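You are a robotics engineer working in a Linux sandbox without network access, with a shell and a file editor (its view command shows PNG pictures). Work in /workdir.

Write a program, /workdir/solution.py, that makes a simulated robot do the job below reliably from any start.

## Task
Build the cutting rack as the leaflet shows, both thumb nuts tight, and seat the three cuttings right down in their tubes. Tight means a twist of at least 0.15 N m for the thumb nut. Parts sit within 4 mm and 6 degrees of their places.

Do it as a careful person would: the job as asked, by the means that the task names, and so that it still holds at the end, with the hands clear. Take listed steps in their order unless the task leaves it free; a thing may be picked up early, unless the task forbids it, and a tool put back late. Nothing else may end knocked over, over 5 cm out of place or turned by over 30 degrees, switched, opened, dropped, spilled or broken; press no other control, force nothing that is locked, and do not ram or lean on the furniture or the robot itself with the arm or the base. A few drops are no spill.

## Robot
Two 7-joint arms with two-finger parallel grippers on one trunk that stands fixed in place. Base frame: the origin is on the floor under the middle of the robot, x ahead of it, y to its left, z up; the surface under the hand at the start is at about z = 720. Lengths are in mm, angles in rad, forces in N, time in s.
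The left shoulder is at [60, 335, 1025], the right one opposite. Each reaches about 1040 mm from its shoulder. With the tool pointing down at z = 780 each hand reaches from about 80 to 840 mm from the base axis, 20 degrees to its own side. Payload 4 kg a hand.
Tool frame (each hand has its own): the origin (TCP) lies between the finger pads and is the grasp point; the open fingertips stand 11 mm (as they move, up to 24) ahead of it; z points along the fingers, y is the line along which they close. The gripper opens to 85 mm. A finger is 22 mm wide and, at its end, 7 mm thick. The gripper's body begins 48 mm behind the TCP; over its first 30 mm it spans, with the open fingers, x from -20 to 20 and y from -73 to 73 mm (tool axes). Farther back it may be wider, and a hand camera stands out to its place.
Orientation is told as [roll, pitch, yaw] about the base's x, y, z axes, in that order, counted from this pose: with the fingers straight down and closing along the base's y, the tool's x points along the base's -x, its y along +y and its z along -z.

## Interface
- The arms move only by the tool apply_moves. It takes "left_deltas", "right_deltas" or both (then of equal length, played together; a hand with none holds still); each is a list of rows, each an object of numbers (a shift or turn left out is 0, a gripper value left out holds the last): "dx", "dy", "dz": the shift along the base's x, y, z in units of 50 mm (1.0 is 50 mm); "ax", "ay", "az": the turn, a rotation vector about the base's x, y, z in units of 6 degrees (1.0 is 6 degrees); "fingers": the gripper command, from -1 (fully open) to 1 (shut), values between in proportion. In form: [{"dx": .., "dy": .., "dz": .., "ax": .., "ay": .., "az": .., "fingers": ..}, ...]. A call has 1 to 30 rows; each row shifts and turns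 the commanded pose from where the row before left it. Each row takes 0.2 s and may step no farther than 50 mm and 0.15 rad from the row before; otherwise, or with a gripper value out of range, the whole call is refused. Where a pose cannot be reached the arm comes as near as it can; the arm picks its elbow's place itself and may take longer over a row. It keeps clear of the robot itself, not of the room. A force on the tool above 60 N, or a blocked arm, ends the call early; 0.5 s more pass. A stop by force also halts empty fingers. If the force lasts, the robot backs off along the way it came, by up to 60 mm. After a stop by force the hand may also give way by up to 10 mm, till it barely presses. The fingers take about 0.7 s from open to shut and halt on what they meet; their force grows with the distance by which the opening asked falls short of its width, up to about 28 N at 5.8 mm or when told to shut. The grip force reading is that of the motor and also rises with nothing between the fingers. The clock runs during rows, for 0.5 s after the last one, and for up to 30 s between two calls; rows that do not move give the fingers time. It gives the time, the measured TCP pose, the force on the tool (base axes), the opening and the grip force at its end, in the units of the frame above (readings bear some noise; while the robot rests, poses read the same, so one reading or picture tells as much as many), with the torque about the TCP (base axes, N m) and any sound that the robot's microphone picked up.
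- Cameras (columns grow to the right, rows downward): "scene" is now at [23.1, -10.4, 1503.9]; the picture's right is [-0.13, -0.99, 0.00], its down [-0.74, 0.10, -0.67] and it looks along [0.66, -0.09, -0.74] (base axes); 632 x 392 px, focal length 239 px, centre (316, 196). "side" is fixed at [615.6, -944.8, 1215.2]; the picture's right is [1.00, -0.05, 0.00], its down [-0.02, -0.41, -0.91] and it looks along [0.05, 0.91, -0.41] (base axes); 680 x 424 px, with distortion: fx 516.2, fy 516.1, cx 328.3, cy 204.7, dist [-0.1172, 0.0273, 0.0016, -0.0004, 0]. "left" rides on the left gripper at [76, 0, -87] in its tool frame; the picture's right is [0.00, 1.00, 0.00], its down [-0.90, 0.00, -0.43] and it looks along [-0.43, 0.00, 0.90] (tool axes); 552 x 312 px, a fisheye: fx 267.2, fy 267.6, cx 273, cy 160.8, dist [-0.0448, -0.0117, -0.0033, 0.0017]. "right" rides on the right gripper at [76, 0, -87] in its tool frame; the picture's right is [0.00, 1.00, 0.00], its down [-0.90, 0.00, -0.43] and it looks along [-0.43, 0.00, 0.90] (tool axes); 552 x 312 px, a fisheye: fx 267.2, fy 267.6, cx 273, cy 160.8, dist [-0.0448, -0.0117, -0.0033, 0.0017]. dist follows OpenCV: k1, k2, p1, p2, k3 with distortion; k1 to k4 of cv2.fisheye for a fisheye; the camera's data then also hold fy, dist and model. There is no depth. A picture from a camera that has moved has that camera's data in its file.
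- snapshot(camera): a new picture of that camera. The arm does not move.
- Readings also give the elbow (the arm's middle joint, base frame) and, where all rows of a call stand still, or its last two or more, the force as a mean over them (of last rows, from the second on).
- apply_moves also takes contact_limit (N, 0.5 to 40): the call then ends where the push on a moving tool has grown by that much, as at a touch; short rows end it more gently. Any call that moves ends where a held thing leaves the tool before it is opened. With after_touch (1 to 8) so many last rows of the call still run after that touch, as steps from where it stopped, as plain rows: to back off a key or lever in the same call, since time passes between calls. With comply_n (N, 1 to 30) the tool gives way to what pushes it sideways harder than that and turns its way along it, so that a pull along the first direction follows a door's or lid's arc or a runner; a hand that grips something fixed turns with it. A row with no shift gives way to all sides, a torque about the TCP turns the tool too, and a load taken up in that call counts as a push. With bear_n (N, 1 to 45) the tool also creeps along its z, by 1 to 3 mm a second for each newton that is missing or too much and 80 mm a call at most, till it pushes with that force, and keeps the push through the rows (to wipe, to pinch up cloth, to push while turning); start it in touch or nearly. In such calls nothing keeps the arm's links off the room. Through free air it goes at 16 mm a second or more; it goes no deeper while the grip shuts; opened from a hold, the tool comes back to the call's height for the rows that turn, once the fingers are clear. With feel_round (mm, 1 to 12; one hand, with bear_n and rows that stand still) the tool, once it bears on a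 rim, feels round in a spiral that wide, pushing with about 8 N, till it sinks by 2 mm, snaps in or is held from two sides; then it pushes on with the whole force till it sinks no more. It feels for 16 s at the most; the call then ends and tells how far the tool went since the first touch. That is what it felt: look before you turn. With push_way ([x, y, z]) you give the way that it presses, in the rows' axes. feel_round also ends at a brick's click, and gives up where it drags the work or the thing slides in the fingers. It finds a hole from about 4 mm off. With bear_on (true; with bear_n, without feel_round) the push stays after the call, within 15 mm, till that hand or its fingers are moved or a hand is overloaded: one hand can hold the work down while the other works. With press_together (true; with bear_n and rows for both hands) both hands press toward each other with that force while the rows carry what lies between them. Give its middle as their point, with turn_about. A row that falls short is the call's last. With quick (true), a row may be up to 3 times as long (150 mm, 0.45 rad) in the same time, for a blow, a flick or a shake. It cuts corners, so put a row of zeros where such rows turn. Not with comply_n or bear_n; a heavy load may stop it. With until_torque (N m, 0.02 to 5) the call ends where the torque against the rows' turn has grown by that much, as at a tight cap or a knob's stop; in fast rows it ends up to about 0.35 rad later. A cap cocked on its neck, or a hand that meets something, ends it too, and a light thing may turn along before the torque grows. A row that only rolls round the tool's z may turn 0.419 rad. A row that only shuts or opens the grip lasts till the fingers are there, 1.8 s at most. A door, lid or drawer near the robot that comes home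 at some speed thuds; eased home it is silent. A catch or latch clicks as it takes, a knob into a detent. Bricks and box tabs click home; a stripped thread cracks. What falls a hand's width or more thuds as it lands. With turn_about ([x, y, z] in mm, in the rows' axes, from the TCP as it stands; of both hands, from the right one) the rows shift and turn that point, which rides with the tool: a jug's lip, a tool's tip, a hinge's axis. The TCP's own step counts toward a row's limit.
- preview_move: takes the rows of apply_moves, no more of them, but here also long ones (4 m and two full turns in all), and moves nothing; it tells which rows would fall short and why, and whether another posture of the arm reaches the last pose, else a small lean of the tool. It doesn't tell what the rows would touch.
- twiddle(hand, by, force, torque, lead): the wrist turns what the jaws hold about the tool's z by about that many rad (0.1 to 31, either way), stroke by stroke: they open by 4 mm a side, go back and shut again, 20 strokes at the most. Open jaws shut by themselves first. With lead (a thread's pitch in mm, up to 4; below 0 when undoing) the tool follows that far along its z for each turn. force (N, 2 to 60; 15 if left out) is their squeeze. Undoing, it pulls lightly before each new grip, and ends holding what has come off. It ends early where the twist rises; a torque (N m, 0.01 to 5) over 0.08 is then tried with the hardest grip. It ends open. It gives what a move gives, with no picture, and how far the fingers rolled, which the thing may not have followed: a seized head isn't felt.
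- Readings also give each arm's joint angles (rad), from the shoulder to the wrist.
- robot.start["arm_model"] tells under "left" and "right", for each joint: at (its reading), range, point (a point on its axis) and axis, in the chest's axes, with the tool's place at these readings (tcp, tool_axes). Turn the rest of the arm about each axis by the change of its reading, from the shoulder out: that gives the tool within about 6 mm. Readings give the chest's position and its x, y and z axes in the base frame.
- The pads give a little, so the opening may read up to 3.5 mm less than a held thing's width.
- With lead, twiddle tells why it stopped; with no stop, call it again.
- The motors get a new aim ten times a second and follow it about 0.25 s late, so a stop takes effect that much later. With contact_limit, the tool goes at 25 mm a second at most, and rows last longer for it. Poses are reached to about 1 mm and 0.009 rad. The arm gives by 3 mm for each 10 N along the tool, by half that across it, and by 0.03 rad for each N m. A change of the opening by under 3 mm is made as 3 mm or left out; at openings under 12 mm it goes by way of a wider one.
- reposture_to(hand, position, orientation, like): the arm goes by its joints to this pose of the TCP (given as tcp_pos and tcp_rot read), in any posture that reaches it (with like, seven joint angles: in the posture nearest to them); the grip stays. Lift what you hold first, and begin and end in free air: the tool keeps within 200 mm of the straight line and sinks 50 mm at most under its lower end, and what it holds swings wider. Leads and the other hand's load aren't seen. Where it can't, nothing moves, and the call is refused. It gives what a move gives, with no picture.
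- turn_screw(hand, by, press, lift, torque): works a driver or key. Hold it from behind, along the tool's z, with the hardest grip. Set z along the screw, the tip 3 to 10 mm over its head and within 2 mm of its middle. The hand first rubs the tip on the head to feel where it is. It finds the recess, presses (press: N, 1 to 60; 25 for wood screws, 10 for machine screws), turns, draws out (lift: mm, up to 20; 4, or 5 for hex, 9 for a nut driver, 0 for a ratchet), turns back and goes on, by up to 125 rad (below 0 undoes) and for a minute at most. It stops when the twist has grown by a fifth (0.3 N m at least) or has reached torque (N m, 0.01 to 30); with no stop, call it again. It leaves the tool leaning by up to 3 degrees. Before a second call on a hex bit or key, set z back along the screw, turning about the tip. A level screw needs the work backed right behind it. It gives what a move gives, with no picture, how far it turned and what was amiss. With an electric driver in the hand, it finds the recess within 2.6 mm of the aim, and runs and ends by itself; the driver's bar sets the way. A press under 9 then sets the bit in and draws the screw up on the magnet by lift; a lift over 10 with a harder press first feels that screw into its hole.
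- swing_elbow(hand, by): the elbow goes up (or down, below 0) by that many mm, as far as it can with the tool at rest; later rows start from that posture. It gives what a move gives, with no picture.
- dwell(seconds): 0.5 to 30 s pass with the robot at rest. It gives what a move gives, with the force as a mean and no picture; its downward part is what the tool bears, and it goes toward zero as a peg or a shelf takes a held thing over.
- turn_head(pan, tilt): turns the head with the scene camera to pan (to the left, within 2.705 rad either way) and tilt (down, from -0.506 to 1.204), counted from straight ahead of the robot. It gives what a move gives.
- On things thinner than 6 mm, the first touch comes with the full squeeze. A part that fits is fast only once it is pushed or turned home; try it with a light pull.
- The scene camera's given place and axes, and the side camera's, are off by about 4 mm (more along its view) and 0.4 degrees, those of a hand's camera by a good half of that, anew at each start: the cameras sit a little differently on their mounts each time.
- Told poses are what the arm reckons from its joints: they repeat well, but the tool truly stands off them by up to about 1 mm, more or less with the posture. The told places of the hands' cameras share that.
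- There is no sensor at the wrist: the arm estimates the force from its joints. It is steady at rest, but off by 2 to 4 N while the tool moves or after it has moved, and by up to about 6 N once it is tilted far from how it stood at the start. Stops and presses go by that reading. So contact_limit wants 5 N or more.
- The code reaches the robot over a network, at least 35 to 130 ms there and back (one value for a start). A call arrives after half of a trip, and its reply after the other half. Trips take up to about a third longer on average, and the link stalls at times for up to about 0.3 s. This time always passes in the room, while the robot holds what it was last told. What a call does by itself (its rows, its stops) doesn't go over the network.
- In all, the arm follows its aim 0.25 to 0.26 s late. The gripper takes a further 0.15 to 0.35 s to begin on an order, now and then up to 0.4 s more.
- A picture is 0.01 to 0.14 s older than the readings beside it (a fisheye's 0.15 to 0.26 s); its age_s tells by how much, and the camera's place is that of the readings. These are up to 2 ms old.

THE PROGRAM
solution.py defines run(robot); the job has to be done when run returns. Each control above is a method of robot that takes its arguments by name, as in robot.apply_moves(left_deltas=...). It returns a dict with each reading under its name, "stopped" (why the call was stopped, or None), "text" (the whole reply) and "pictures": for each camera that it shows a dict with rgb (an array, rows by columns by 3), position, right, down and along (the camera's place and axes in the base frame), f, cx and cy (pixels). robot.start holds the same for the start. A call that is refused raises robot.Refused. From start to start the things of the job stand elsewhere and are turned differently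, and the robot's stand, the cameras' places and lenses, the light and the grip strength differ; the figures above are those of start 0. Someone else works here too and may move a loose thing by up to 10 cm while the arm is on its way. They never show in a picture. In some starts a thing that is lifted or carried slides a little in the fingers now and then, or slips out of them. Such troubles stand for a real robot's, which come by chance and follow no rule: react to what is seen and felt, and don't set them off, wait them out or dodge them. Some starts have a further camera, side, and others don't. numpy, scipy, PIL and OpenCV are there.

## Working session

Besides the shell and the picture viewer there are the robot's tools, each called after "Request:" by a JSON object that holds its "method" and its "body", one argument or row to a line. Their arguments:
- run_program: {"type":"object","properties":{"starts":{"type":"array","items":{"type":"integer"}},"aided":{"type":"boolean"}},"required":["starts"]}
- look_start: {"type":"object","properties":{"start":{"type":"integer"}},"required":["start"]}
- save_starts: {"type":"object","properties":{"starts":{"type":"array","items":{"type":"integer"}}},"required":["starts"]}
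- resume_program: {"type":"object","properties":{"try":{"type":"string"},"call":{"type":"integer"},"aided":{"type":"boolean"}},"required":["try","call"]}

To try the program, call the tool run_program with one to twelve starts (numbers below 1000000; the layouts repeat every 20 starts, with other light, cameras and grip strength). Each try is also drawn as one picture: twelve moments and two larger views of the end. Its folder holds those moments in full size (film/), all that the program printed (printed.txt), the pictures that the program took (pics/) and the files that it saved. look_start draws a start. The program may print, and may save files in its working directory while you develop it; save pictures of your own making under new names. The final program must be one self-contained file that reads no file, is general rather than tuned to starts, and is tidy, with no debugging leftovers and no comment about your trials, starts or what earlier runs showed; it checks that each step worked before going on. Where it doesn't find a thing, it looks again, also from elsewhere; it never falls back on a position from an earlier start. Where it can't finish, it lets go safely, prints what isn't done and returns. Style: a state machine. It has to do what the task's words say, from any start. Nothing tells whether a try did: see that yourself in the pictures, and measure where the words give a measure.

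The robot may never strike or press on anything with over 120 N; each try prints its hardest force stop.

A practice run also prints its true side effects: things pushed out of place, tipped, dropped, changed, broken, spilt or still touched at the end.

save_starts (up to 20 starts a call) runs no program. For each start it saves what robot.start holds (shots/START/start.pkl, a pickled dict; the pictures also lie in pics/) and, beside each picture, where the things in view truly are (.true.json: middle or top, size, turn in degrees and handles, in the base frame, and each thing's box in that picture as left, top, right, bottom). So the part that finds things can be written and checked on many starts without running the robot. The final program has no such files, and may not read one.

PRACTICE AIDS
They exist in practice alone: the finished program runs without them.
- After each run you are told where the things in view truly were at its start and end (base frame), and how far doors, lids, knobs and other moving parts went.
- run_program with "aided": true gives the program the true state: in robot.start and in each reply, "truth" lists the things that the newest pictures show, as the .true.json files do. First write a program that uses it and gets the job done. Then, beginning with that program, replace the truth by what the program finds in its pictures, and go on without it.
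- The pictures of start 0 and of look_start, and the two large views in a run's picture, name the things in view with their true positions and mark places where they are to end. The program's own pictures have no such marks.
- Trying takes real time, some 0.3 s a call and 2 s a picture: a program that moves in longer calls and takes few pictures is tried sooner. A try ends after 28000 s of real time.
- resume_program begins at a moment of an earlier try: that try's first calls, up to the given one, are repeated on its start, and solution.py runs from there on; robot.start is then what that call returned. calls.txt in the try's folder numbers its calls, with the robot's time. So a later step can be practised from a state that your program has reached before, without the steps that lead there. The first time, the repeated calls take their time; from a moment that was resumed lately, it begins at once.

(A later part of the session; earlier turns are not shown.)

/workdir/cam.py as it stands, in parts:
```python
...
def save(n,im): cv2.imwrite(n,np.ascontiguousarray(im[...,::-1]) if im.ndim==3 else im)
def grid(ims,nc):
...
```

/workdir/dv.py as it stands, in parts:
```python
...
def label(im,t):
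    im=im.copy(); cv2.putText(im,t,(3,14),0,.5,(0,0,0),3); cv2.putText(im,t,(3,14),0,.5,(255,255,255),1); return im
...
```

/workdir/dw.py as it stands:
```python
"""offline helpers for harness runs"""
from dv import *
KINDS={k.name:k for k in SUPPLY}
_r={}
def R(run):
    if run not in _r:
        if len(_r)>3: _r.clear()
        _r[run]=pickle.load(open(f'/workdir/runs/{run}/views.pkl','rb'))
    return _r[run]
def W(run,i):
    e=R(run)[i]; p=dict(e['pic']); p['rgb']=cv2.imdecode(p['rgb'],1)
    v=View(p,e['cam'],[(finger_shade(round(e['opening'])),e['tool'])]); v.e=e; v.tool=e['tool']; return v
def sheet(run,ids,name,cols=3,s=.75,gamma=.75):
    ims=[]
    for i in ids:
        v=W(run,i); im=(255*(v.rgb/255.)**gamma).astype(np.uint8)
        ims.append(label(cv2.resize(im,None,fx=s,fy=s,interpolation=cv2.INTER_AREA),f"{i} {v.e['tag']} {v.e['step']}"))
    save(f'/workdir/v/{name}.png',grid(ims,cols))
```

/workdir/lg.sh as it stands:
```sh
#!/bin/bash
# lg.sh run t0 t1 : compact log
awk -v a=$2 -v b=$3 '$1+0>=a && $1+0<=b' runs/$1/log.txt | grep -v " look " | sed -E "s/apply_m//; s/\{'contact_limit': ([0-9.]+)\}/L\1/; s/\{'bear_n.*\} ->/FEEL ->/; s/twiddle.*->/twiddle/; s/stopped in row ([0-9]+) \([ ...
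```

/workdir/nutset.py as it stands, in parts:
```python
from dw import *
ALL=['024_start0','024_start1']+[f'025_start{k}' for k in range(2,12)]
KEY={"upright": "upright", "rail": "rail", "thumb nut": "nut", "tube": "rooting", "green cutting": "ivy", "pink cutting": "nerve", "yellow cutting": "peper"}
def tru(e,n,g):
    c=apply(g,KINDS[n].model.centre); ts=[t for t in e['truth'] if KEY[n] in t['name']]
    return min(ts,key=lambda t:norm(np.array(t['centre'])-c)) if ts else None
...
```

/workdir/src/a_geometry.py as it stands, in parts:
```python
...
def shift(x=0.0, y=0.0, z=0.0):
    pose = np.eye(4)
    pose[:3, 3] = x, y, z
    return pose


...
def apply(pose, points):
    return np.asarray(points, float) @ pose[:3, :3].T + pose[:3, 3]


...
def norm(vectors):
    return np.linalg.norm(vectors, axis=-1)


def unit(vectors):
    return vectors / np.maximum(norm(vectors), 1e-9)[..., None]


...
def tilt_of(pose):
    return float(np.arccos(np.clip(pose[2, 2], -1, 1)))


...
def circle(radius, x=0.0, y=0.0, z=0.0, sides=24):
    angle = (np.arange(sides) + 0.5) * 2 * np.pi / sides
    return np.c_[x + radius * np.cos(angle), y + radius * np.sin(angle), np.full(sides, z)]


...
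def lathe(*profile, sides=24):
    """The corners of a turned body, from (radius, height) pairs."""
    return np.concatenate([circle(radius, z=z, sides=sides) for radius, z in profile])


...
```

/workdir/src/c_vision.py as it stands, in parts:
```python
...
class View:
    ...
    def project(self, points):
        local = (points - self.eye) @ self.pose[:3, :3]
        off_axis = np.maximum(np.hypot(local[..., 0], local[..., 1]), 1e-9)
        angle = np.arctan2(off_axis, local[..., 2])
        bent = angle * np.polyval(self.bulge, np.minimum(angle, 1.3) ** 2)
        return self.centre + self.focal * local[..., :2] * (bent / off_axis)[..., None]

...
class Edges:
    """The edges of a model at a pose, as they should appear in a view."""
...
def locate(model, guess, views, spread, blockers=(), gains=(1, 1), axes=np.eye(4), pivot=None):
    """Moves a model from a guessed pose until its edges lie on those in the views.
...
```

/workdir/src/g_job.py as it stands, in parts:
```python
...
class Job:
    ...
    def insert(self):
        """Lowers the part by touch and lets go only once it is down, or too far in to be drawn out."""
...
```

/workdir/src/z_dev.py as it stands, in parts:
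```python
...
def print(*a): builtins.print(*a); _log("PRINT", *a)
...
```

View /workdir/v/t26.png

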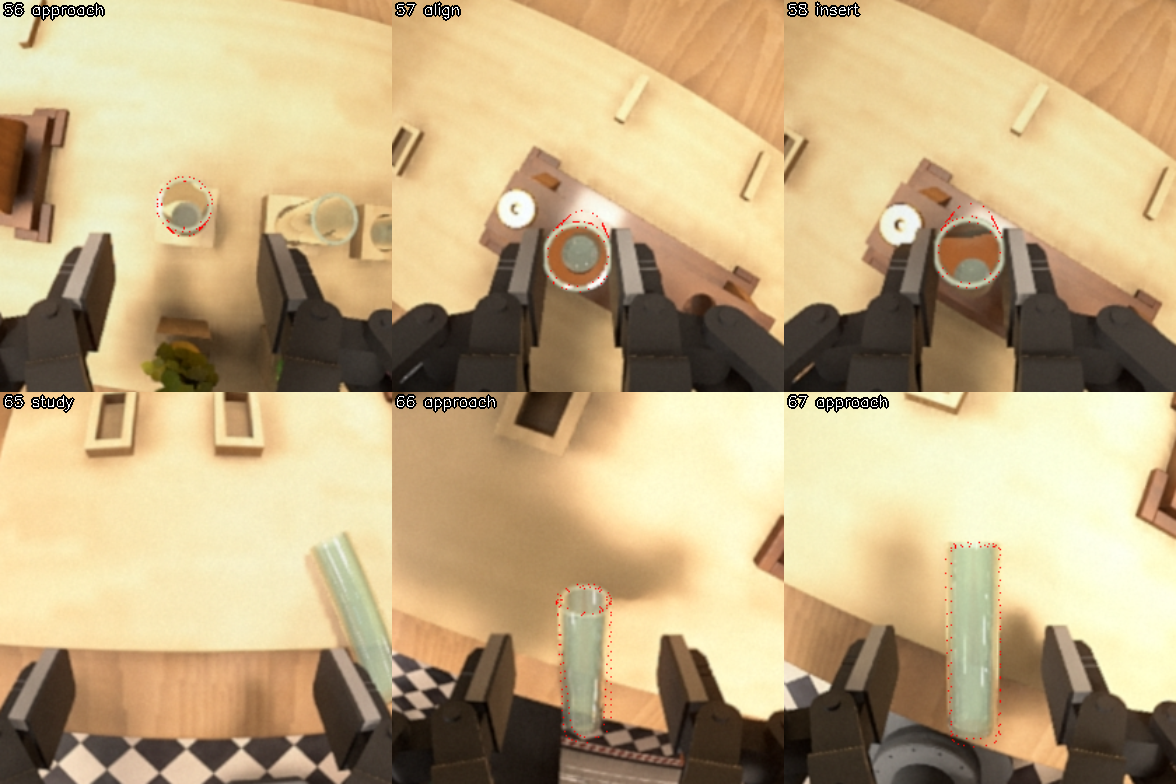

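```bash
cd /workdir && t=$(grep -m1 "does not sit" runs/030_start31/log.txt | awk '{print int($1)}'); W=200 ./lg.sh 030_start31 $((t-22)) $((t+75)) | grep -E "fit tube|PRINT|search|STOP|FEEL|^ *[0-9.]+ [A-Z_]+ " | cut -c1-190 | head -24; for r in 27 32; do echo == $r; t=$(grep -m1 "lies a little" runs/030_start$r/log.txt | awk '{print int($1)}'); W=200 ./lg.sh 030_start$r $((t-1)) $((t+130)) | grep -E "fit thumb|PRINT|search|STOP|plan |NUDGE|bear" | cut -c1-190 | head -11; done
```

```text
 677.0 ALIGN left tube
 680.9 fit tube 0.82 [719.5 -28.4 841.7] moved [0.6 0.7 -0.2] [0.4 -0.3 -0.1] tilt 0.4 TRUE [718.0, -29.0, 887.0] err [1.2 0.4 0.7] yaw -74.0 tilt 2
 680.9 fit tube 0.77 [719.2 -28.5 841.7] moved [0.3 0.7 -0.3] [0.3 -0.2 0.1] tilt 0.3 TRUE [718.0, -29.0, 887.0] err [1.1 0.4 0.7] yaw -74.0 tilt 2
 682.6 INSERT left tube
 690.0 fit tube 0.88 [719.4 -29.7 751.5] moved [0.1 -0.1 0.7] [-0.1 0.2 -0. ] tilt 0.5 TRUE [716.0, -31.0, 797.0] err [3.4 1.7 0.5] yaw -74.0 tilt 5
 690.0 fit tube 0.88 [714.8 -32.3 751.4] moved [-4.5 -2.6 0.5] [-1.7 3.1 -0.1] tilt 3.5 TRUE [716.0, -31.0, 797.0] err [1. 0.4 0.3] yaw -74.0 tilt 5
 693.4 MISS [-1.2 -0.2 -6.3] [0.1 -0.1 -0. ]
 694.4 VERIFY left tube
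 694.4 fit tube 0.80 [719.1 -28.7 751. ] moved [1.6 1.5 4.4] [-0.3 0.3 -0. ] tilt 0.2 TRUE [716.0, -31.0, 797.0] err [3.1 2.4 0. ] yaw -75.0 tilt 5
 694.4 fit tube 0.83 [717.7 -30.4 752.5] moved [0.1 -0.2 5.8] [-1.3 1.2 -0.1] tilt 1.5 TRUE [716.0, -31.0, 797.0] err [2.4 1.6 1.5] yaw -75.0 tilt 5
 694.4 fit tube 0.83 [719.3 -29.4 752.3] moved [-0.1 0.3 0.8] [-0.1 -0. -0. ] tilt 0.6 TRUE [716.0, -31.0, 797.0] err [3.2 2. 1.3] yaw -75.0 tilt 5
 694.4 fit tube 0.82 [719.2 -30. 752.6] moved [-0.2 -0.3 1.1] [-0.4 0. -0.2] tilt 1.0 TRUE [716.0, -31.0, 797.0] err [3.2 1.7 1.6] yaw -75.0 tilt 5
 694.4 PRINT left tube: the part does not sit in its place
 694.4 PLAN_MOVE left tube
 694.4 APPROACH left tube
 707.3 fit tube 0.76 [719.5 -29. 752.2] moved [0.2 0.4 -0.1] [-0. 0. 0.] tilt 0.6 TRUE [716.0, -31.0, 797.0] err [3.4 2.4 1.2] yaw -75.0 tilt 5
 707.3 fit tube 0.76 [719.7 -29.6 752.3] moved [0.4 -0.2 -0.1] [-0.4 -0.1 0.1] tilt 1.0 TRUE [716.0, -31.0, 797.0] err [3.5 2.2 1.2] yaw -75.0 tilt 5
 707.3 PICK left tube
 712.8 INSERT left tube
 714.4 fit tube 0.87 [720.6 -28.3 747.1] moved [-0.6 0.5 -1.1] [0. 0.1 0. ] tilt 0.5 TRUE [719.0, -28.0, 793.0] err [1.4 0. 0.1] yaw -76.0 tilt 2
 714.4 fit tube 0.87 [715.9 -25.8 746.6] moved [-5.3 3. -1.5] [1.6 3.1 0. ] tilt 2.9 TRUE [719.0, -28.0, 793.0] err [-1. 1.3 -0.4] yaw -76.0 tilt 2
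 717.6 MISS [-0.5 -0.3 -4.3] [0.6 0.4 -0. ]
 717.6 VERIFY left tube
 717.6 fit tube 0.72 [718.1 -29.3 747.9] moved [-0.6 -0.1 1.5] [0. -0.1 0. ] tilt 0.3 TRUE [718.0, -29.0, 793.0] err [-0.2 -0.3 0.9] yaw -76.0 tilt 0
== 27
 295.4 fit thumb nut 0.74 [607.3 160.4 730.2] moved [-0.7 -0. -1. ] [0.3 -0.4 -0. ] tilt 0.7 TRUE [608.0, 160.0, 739.0] err [-0.7 0.3 -1.3] yaw -90.0 tilt 0
 295.4 fit thumb nut 0.86 [607. 160.7 725.8] moved [-1. 0.3 -5.5] [3.7 -1.4 0.2] tilt 4.2 TRUE [608.0, 160.0, 739.0] err [-1.1 0.2 -5.8] yaw -90.0 tilt 0
 295.4 PRINT right thumb nut: the part lies a little differently
 295.4 NUDGE right thumb nut
 303.7 r 13 L7.0 -> [602. 155.6 772.1] f[20 19 -96] y-2.36 j[0.6 -0.3 0.4 0.8 -0.1] w0.0 F [0.3, 0.2, 1.3] STOP11: the force on the tool changed by as much as was asked; the commanded pose n
 307.7 PRINT right thumb nut: there is no room to take hold of the part
 329.6 search thumb nut 4 13.5s 0.63 [620 150 741] t3; 0.08 [719 -161 831] t16; 0.07 [625 -381 744] t90 TRUE [619.0, 151.0, 743.0] err [0.7 -1.2 -2. ] yaw -107.0 tilt 48
 352.8 search thumb nut 4 8.5s 0.60 [619 151 742] t47 TRUE [619.0, 151.0, 743.0] err [0.4 -0.5 -0.6] yaw -107.0 tilt 48
 352.8 plan left 0.58 [619.8 148.2 761.5] [1. 3. -100.] [707.2 -158.3 848.4] [62. -36. -70.] w 24 goal [718. -164.5 826.3] ruled out [0, 0]
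 368.0 fit thumb nut 0.67 [618. 155.4 737.9] moved [0.1 -0.4 0.6] [0.1 0. 0. ] tilt 47.6 TRUE [619.0, 151.0, 743.0] err [0.5 -0.9 -0.1] yaw -107.0 tilt 48
 368.0 fit thumb nut 0.68 [617.8 155.1 739. ] moved [-0.1 -0.8 1.6] [1. 2.2 0.9] tilt 49.1 TRUE [619.0, 151.0, 743.0] err [0.5 -1.3 0.9] yaw -107.0 tilt 48
== 32
 401.4 fit thumb nut 0.74 [608.7 234.9 730.2] moved [-0.8 0.1 -0.2] [0.3 0.1 0. ] tilt 0.5 TRUE [608.0, 235.0, 739.0] err [0.7 -0.2 -1.3] yaw -90.0 tilt 0
 401.4 fit thumb nut 0.83 [607.9 236.6 728.8] moved [-1.7 1.8 -1.6] [8.5 3.9 -0.3] tilt 9.2 TRUE [608.0, 235.0, 739.0] err [0.3 0.5 -2.8] yaw -90.0 tilt 0
 401.4 PRINT left thumb nut: the part lies a little differently
 401.4 plan left 1.07 [604.8 240.7 757.4] [18. -28. -94.] [712.7 20.1 852.6] [34. -34. -88.] w 24 goal [719.5 13.3 825.2] ruled out [0, 8]
 401.4 NUDGE left thumb nut
 423.3 l 13 L7.0 -> [599.4 235. 773.2] f[39 0 -92] y3.14 j[0.2 -0.1 0.9 0.2 -1.1] w0.0 F [1.5, -0.3, 1.0] STOP10: the force on the tool changed by as much as was asked; the commanded pose no
 427.0 PRINT left thumb nut: there is no room to take hold of the part
 445.3 search thumb nut 4 12.8s 0.54 [626 209 737] t0; 0.22 [613 -316 743] t90; 0.09 [717 11 832] t0; 0.06 [843 -44 739] t180 TRUE [624.0, 209.0, 739.0] err [1.6 -0.4 -1.5] yaw -89.0 tilt 0
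 475.3 search thumb nut 4 9.6s 0.63 [624 208 739] t3 TRUE [624.0, 209.0, 739.0] err [0.5 -0.6 -0.2] yaw -89.0 tilt 0
 475.3 plan left 0.24 [621.8 208.3 758.4] [16. 0. -99.] [716.5 15.1 852.2] [17. -10. -98.] w 24 goal [719.5 13.3 825.2] ruled out [0, 8]
 489.6 fit thumb nut 0.78 [623.4 209.2 732.2] moved [-0.8 0.7 0.9] [-0.3 -0.6 0. ] tilt 1.8 TRUE [624.0, 209.0, 739.0] err [-0.4 0.1 0.7] yaw -89.0 tilt 0
```

```bash
cd /workdir && python3 - <<'E'
from nutset import *
ims=[]
def crop(v,T,lab,s=3.2,h=50):
    c=v.project(apply(T,[[0,0,46.]]))[0]; x0,y0=np.maximum((c-h).astype(int),0)
    im=v.rgb[y0:y0+2*h,x0:x0+2*h]; im=cv2.copyMakeBorder(im,0,2*h-im.shape[0],0,2*h-im.shape[1],0); im=cv2.resize(im,None,fx=s,fy=s,interpolation=cv2.INTER_CUBIC).copy()
    for x,y in (Edges(TUBE.model,T,v).pixels[::5]-[x0,y0]+.5)*s-.5: cv2.circle(im,(int(round(x)),int(round(y))),1,(255,0,0),-1)
    return label(im,lab)
for run,i in (('030_start26',67),('030_start26',73),('028_start0',83),('028_start0',85),('028_start1',65),('028_start1',125),('030_start23',45),('030_start29',37)):
    v=W(run,i); e=v.e
    ts=[t for t in e['truth'] if 'rooting' in t['name']]
    t=max(ts,key=lambda t:t['tilt']+(t['centre'][2]-778)*.1); print(run,i,e['tag'],t['centre'],t['yaw'],t['tilt'],t['size'])
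    cand=[T for n,T in e['parts'] if n=='tube' and T is not None]+[f[2] for f in e['fits'] if f[0]=='tube']
    T=min(cand,key=lambda T:norm(apply(T,46*Z)-t['centre'])); T=shift(*(t['centre']-apply(T,46*Z)))@T
    ims.append(crop(v,T,f"{run[4:]} {i} {e['tag']}"))
save('/workdir/v/t26.png',grid(ims,4))
E
```

```text
030_start26 67 approach [582.0, 97.0, 744.0] -70.0 90 [24.0, 24.0, 92.0]
030_start26 73 study [582.0, 97.0, 744.0] -70.0 90 [24.0, 24.0, 92.0]
028_start0 83 study [829.0, -83.0, 744.0] 116.0 90 [24.0, 24.0, 92.0]
028_start0 85 approach [829.0, -83.0, 744.0] 116.0 90 [24.0, 24.0, 92.0]
028_start1 65 study [716.0, -51.0, 866.0] -76.0 0 [24.0, 24.0, 92.0]
028_start1 125 study [719.0, -146.0, 849.0] -34.0 44 [24.0, 24.0, 92.0]
030_start23 45 align [720.0, -122.0, 889.0] -61.0 1 [24.0, 24.0, 92.0]
030_start29 37 approach [698.0, -290.0, 778.0] -90.0 0 [24.0, 24.0, 92.0]
```

View /workdir/v/t26.png

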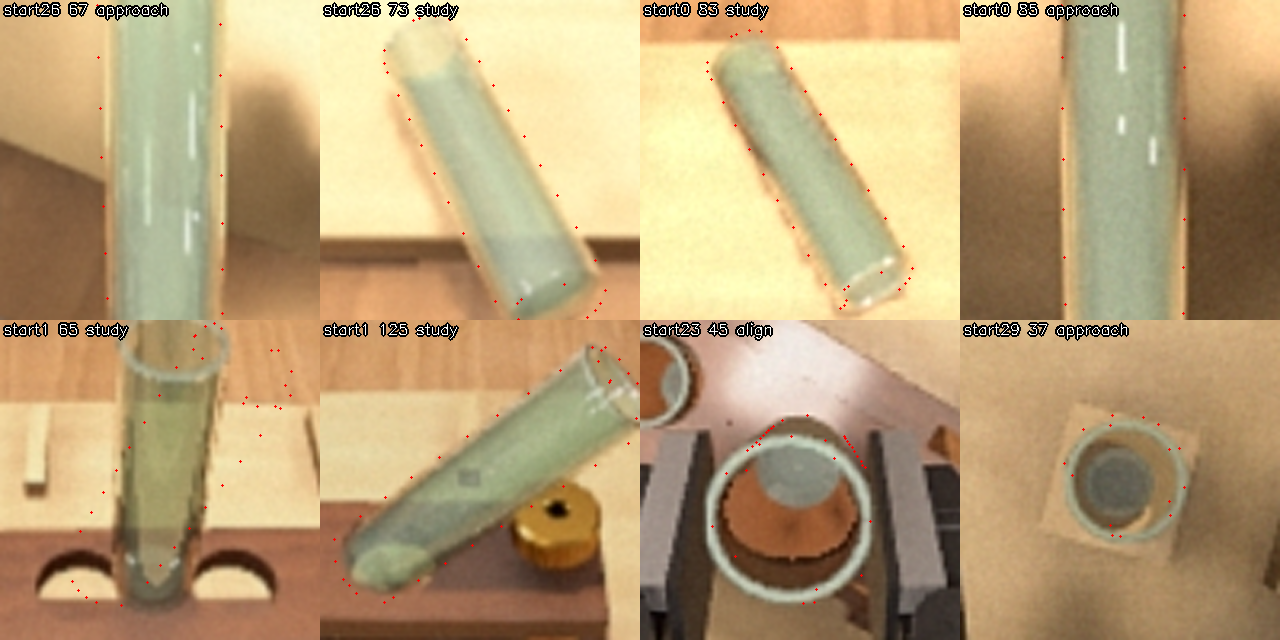

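```bash
cd /workdir && cat > /tmp/tm.py <<'E'
import sys; sys.path.insert(0,'/workdir')
from nutset import *
class Clear(Model):
    def edges_seen_from(self, eye):
        sight = eye - self.points
        a = (sight * self.faces_a).sum(1) > 0; b = (sight * self.faces_b).sum(1) > 0
        return np.flatnonzero((a != b) | (a & self.crease))
def ring_support(v,T,r,z,blk=()):
    m=Clear(rims=[circle(r,z=z)],bulk=[box(1,1,0,1)])
    return locate(m,T,[v],(1.2,1.2,.01,1e-4,1e-4,1e-4),blk,(0.7,1.5))[1]
cases=[]
for run in ['030_start23','030_start25','030_start27','030_start29','030_start32']:
    for i,e in enumerate(R(run)):
        if e['tag']=='align' and 'tube' in e['step']: cases.append((W(run,i),e['fits'][0][2]))
print(len(cases))
for z in (2,20,40,50,60,70,80):
    print('z',z,' '.join(f"{r}:{np.mean([ring_support(v,T,r,z) for v,T in cases[::2]]):.2f}" for r in (8.5,9,9.5,10,10.5,11,11.5,12)),flush=True)
# side views
ims=[]
for run,ids in (('028_start1',(64,65,66)),('028_start0',(55,56,57))):
    vs=[W(run,i) for i in ids]; t=max([t for t in vs[1].e['truth'] if 'rooting' in t['name']],key=lambda t:t['centre'][2])
    T=shift(*t['centre'])@shift(z=-46)
    for v in vs[:2]:
        c=v.project(apply(T,[[0,0,50.]]))[0]; h=75; x0,y0=np.maximum((c-[45,h]).astype(int),0); s=3.4
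        im=v.rgb[y0:y0+2*h,x0:x0+90]; im=cv2.copyMakeBorder(im,0,2*h-im.shape[0],0,90-im.shape[1],0); im=cv2.resize(im,None,fx=s,fy=s,interpolation=cv2.INTER_CUBIC).copy()
        for z in (0,20,40,60,80,92):
            side=unit(np.cross(Z,v.eye-T[:3,3]))
            for x,y in (v.project(apply(T,[z*Z+12*side,z*Z-12*side]))-[x0,y0]+.5)*s-.5: cv2.circle(im,(int(round(x)),int(round(y))),2,(255,0,0),-1)
        ims.append(im)
save('/workdir/v/t26.png',grid(ims,4))
E
python3 /tmp/tm.py
```

```text
15
z 2 8.5:0.57 9:0.64 9.5:0.66 10:0.62 10.5:0.57 11:0.71 11.5:0.70 12:0.57
z 20 8.5:0.70 9:0.67 9.5:0.63 10:0.67 10.5:0.71 11:0.58 11.5:0.47 12:0.47
z 40 8.5:0.60 9:0.71 9.5:0.66 10:0.51 10.5:0.46 11:0.49 11.5:0.47 12:0.48
z 50 8.5:0.60 9:0.63 9.5:0.49 10:0.48 10.5:0.51 11:0.50 11.5:0.52 12:0.54
z 60 8.5:0.61 9:0.48 9.5:0.49 10:0.49 10.5:0.50 11:0.54 11.5:0.57 12:0.57
z 70 8.5:0.48 9:0.50 9.5:0.51 10:0.53 10.5:0.59 11:0.58 11.5:0.55 12:0.80
z 80 8.5:0.46 9:0.50 9.5:0.56 10:0.51 10.5:0.60 11:0.64 11.5:0.88 12:0.80
```

View /workdir/v/t26.png

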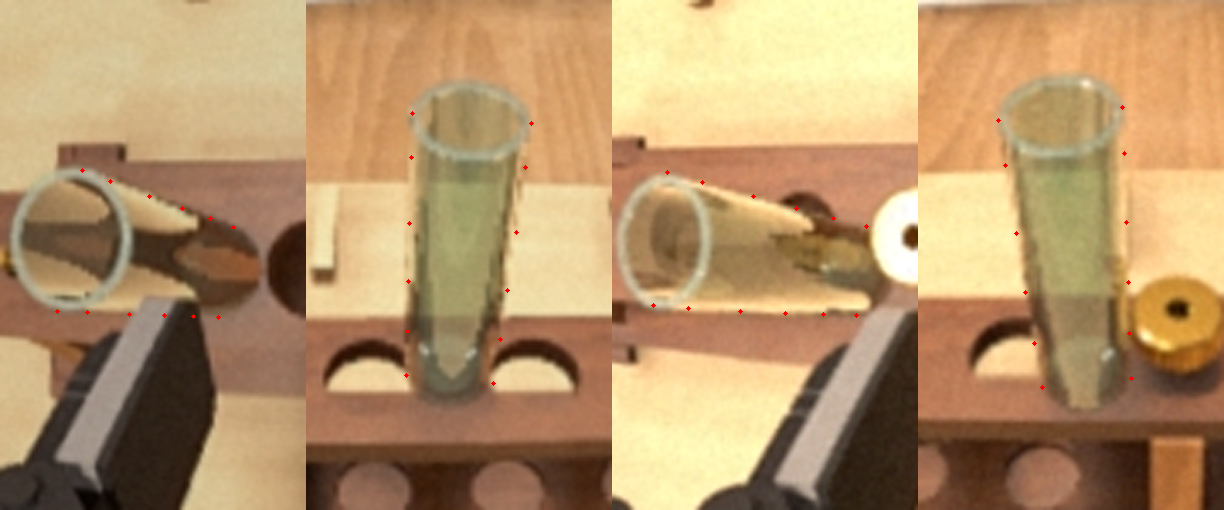

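```bash
cd /workdir && cat > /tmp/tm.py <<'E'
import sys; sys.path.insert(0,'/workdir')
from nutset import *
class Glass(Model):
    def edges_seen_from(self, eye):
        floor = np.flatnonzero((self.points[:, 2] > 1.6) & (self.points[:, 2] < 2.1) & (self.faces_a[:,2]>.99))
        sight = eye - self.points[floor]
        through = self.points[floor] + sight * (90 / max(eye[2] - 2, 90))
        return np.r_[super().edges_seen_from(eye), floor[norm(through[:, :2]) < 9.5]]
body=lathe((10.5, 0), (12, 1.5), (12, 92))
M={'now':TUBE.model,**{f'r{r}':Glass([body],[circle(10.2,z=92),circle(r,z=2)]) for r in (9.4,10.3,11.2)}}
cases=[]
for run in ['030_start22','030_start23','030_start25','030_start26','030_start27','030_start29','030_start31','030_start32','024_start0','025_start4']:
    for i,e in enumerate(R(run)):
        if e['tag']=='align' and 'tube' in e['step']: cases.append((run,i,W(run,i)))
res={k:[] for k in M}
for run,i,v in cases:
    e=v.e; g=e['fits'][0][1]; t=tru(e,'tube',g); out=[]
    for k,m in M.items():
        sp=np.minimum(IN_HAND[0],TUBE.leeway) if k=='now' else IN_HAND[0]
        p,s=locate(m,g,[v],sp,[],TUBE.gains,axes=v.tool,pivot=apply(v.tool,15*Z))
        err=apply(p,46*Z)-t['centre']; res[k].append((*err,np.degrees(tilt_of(p))-t['tilt'],s)); out.append(f"{k} {s:.2f} {err[0]:4.1f} {err[1]:4.1f} t{np.degrees(tilt_of(p)):.1f}")
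    if t['tilt']>=2: print(run[4:],i,'true tilt',t['tilt'],' | '.join(out))
for k,r in res.items(): r=np.array(r); print(k,len(r),'mean',r.mean(0),'sd',r.std(0))
E
python3 /tmp/tm.py
```

```text
start22 33 true tilt 2 now 0.84  1.6  0.8 t0.5 | r9.4 0.81 -0.6 -0.3 t2.9 | r10.3 0.88 -0.3 -0.1 t2.4 | r11.2 0.84  0.2  0.2 t1.7
start23 41 true tilt 2 now 0.83  0.8  0.6 t0.7 | r9.4 0.79 -0.7  0.4 t2.5 | r10.3 0.86 -0.3  0.7 t1.9 | r11.2 0.82  0.3  1.0 t1.2
start25 37 true tilt 2 now 0.86  1.3 -0.3 t0.7 | r9.4 0.82 -0.2 -0.8 t2.5 | r10.3 0.87 -0.1 -0.6 t2.3 | r11.2 0.84  0.5 -0.3 t1.4
start25 41 true tilt 3 now 0.83  2.2  0.6 t0.6 | r9.4 0.80 -0.4 -0.6 t3.0 | r10.3 0.88 -0.1 -0.4 t2.6 | r11.2 0.84  0.4 -0.1 t1.8
start25 45 true tilt 3 now 0.84  2.1  0.2 t0.7 | r9.4 0.80 -0.3 -0.4 t2.5 | r10.3 0.87 -0.2  0.3 t2.5 | r11.2 0.84  0.3  0.5 t2.0
start26 57 true tilt 5 now 0.88  3.9  1.1 t0.5 | r9.4 0.80  0.2 -0.7 t5.5 | r10.3 0.88  0.8 -0.5 t4.8 | r11.2 0.84  1.0 -0.7 t4.5
start27 51 true tilt 2 now 0.82 -0.1  1.9 t0.2 | r9.4 0.83 -1.8  0.7 t2.6 | r10.3 0.85 -1.4  0.7 t2.2 | r11.2 0.80 -0.7  0.9 t1.4
start27 55 true tilt 2 now 0.80  0.4  0.8 t0.9 | r9.4 0.83 -0.8  0.5 t2.6 | r10.3 0.84 -0.6  0.7 t2.2 | r11.2 0.80  0.2  1.0 t1.3
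start27 59 true tilt 2 now 0.83 -2.5  0.1 t1.2 | r9.4 0.79 -0.3  0.2 t1.5 | r10.3 0.83 -0.1  0.2 t1.8 | r11.2 0.82  0.2  0.2 t2.2
start29 42 true tilt 3 now 0.80  1.7  0.1 t0.7 | r9.4 0.79 -0.2  0.2 t2.6 | r10.3 0.80  0.2  0.7 t2.5 | r11.2 0.79  0.5  0.9 t2.4
start29 46 true tilt 2 now 0.83  1.6  2.3 t0.5 | r9.4 0.83 -0.2  0.5 t2.7 | r10.3 0.84  0.1  0.8 t2.1 | r11.2 0.82  0.6  1.2 t1.3
start31 29 true tilt 2 now 0.82  1.2  0.4 t0.4 | r9.4 0.82 -0.9 -1.0 t2.8 | r10.3 0.86 -0.5 -0.9 t2.3 | r11.2 0.81 -0.1 -0.6 t1.6
start31 36 true tilt 2 now 0.81  2.2  0.6 t1.1 | r9.4 0.83 -0.1 -0.6 t2.2 | r10.3 0.81  0.4 -0.3 t1.5 | r11.2 0.80  1.0 -0.1 t0.8
start32 41 true tilt 2 now 0.81  2.4 -0.4 t1.0 | r9.4 0.84 -0.2 -1.3 t2.6 | r10.3 0.82  0.1 -1.0 t2.1 | r11.2 0.81  0.7 -0.5 t1.5
start32 45 true tilt 2 now 0.83  0.9 -0.6 t1.6 | r9.4 0.80  0.6 -0.7 t1.3 | r10.3 0.84  0.9 -0.5 t1.6 | r11.2 0.83  1.1 -0.6 t1.9
start4 37 true tilt 2 now 0.87  0.6 -1.4 t0.7 | r9.4 0.85 -0.2 -0.8 t1.7 | r10.3 0.87 -0.0 -0.4 t1.7 | r11.2 0.82  0.4  0.0 t1.7
now 28 mean [ 0.86  0.31  0.08 -0.97  0.83] sd [1.16 0.79 0.57 1.06 0.02]
r9.4 28 mean [-0.39 -0.21  0.03  0.24  0.81] sd [0.43 0.58 0.52 0.52 0.02]
r10.3 28 mean [-0.01  0.07 -0.02 -0.02  0.85] sd [0.48 0.57 0.54 0.31 0.02]
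r11.2 28 mean [ 0.4   0.26 -0.08 -0.25  0.82] sd [0.41 0.57 0.51 0.55 0.02]
```

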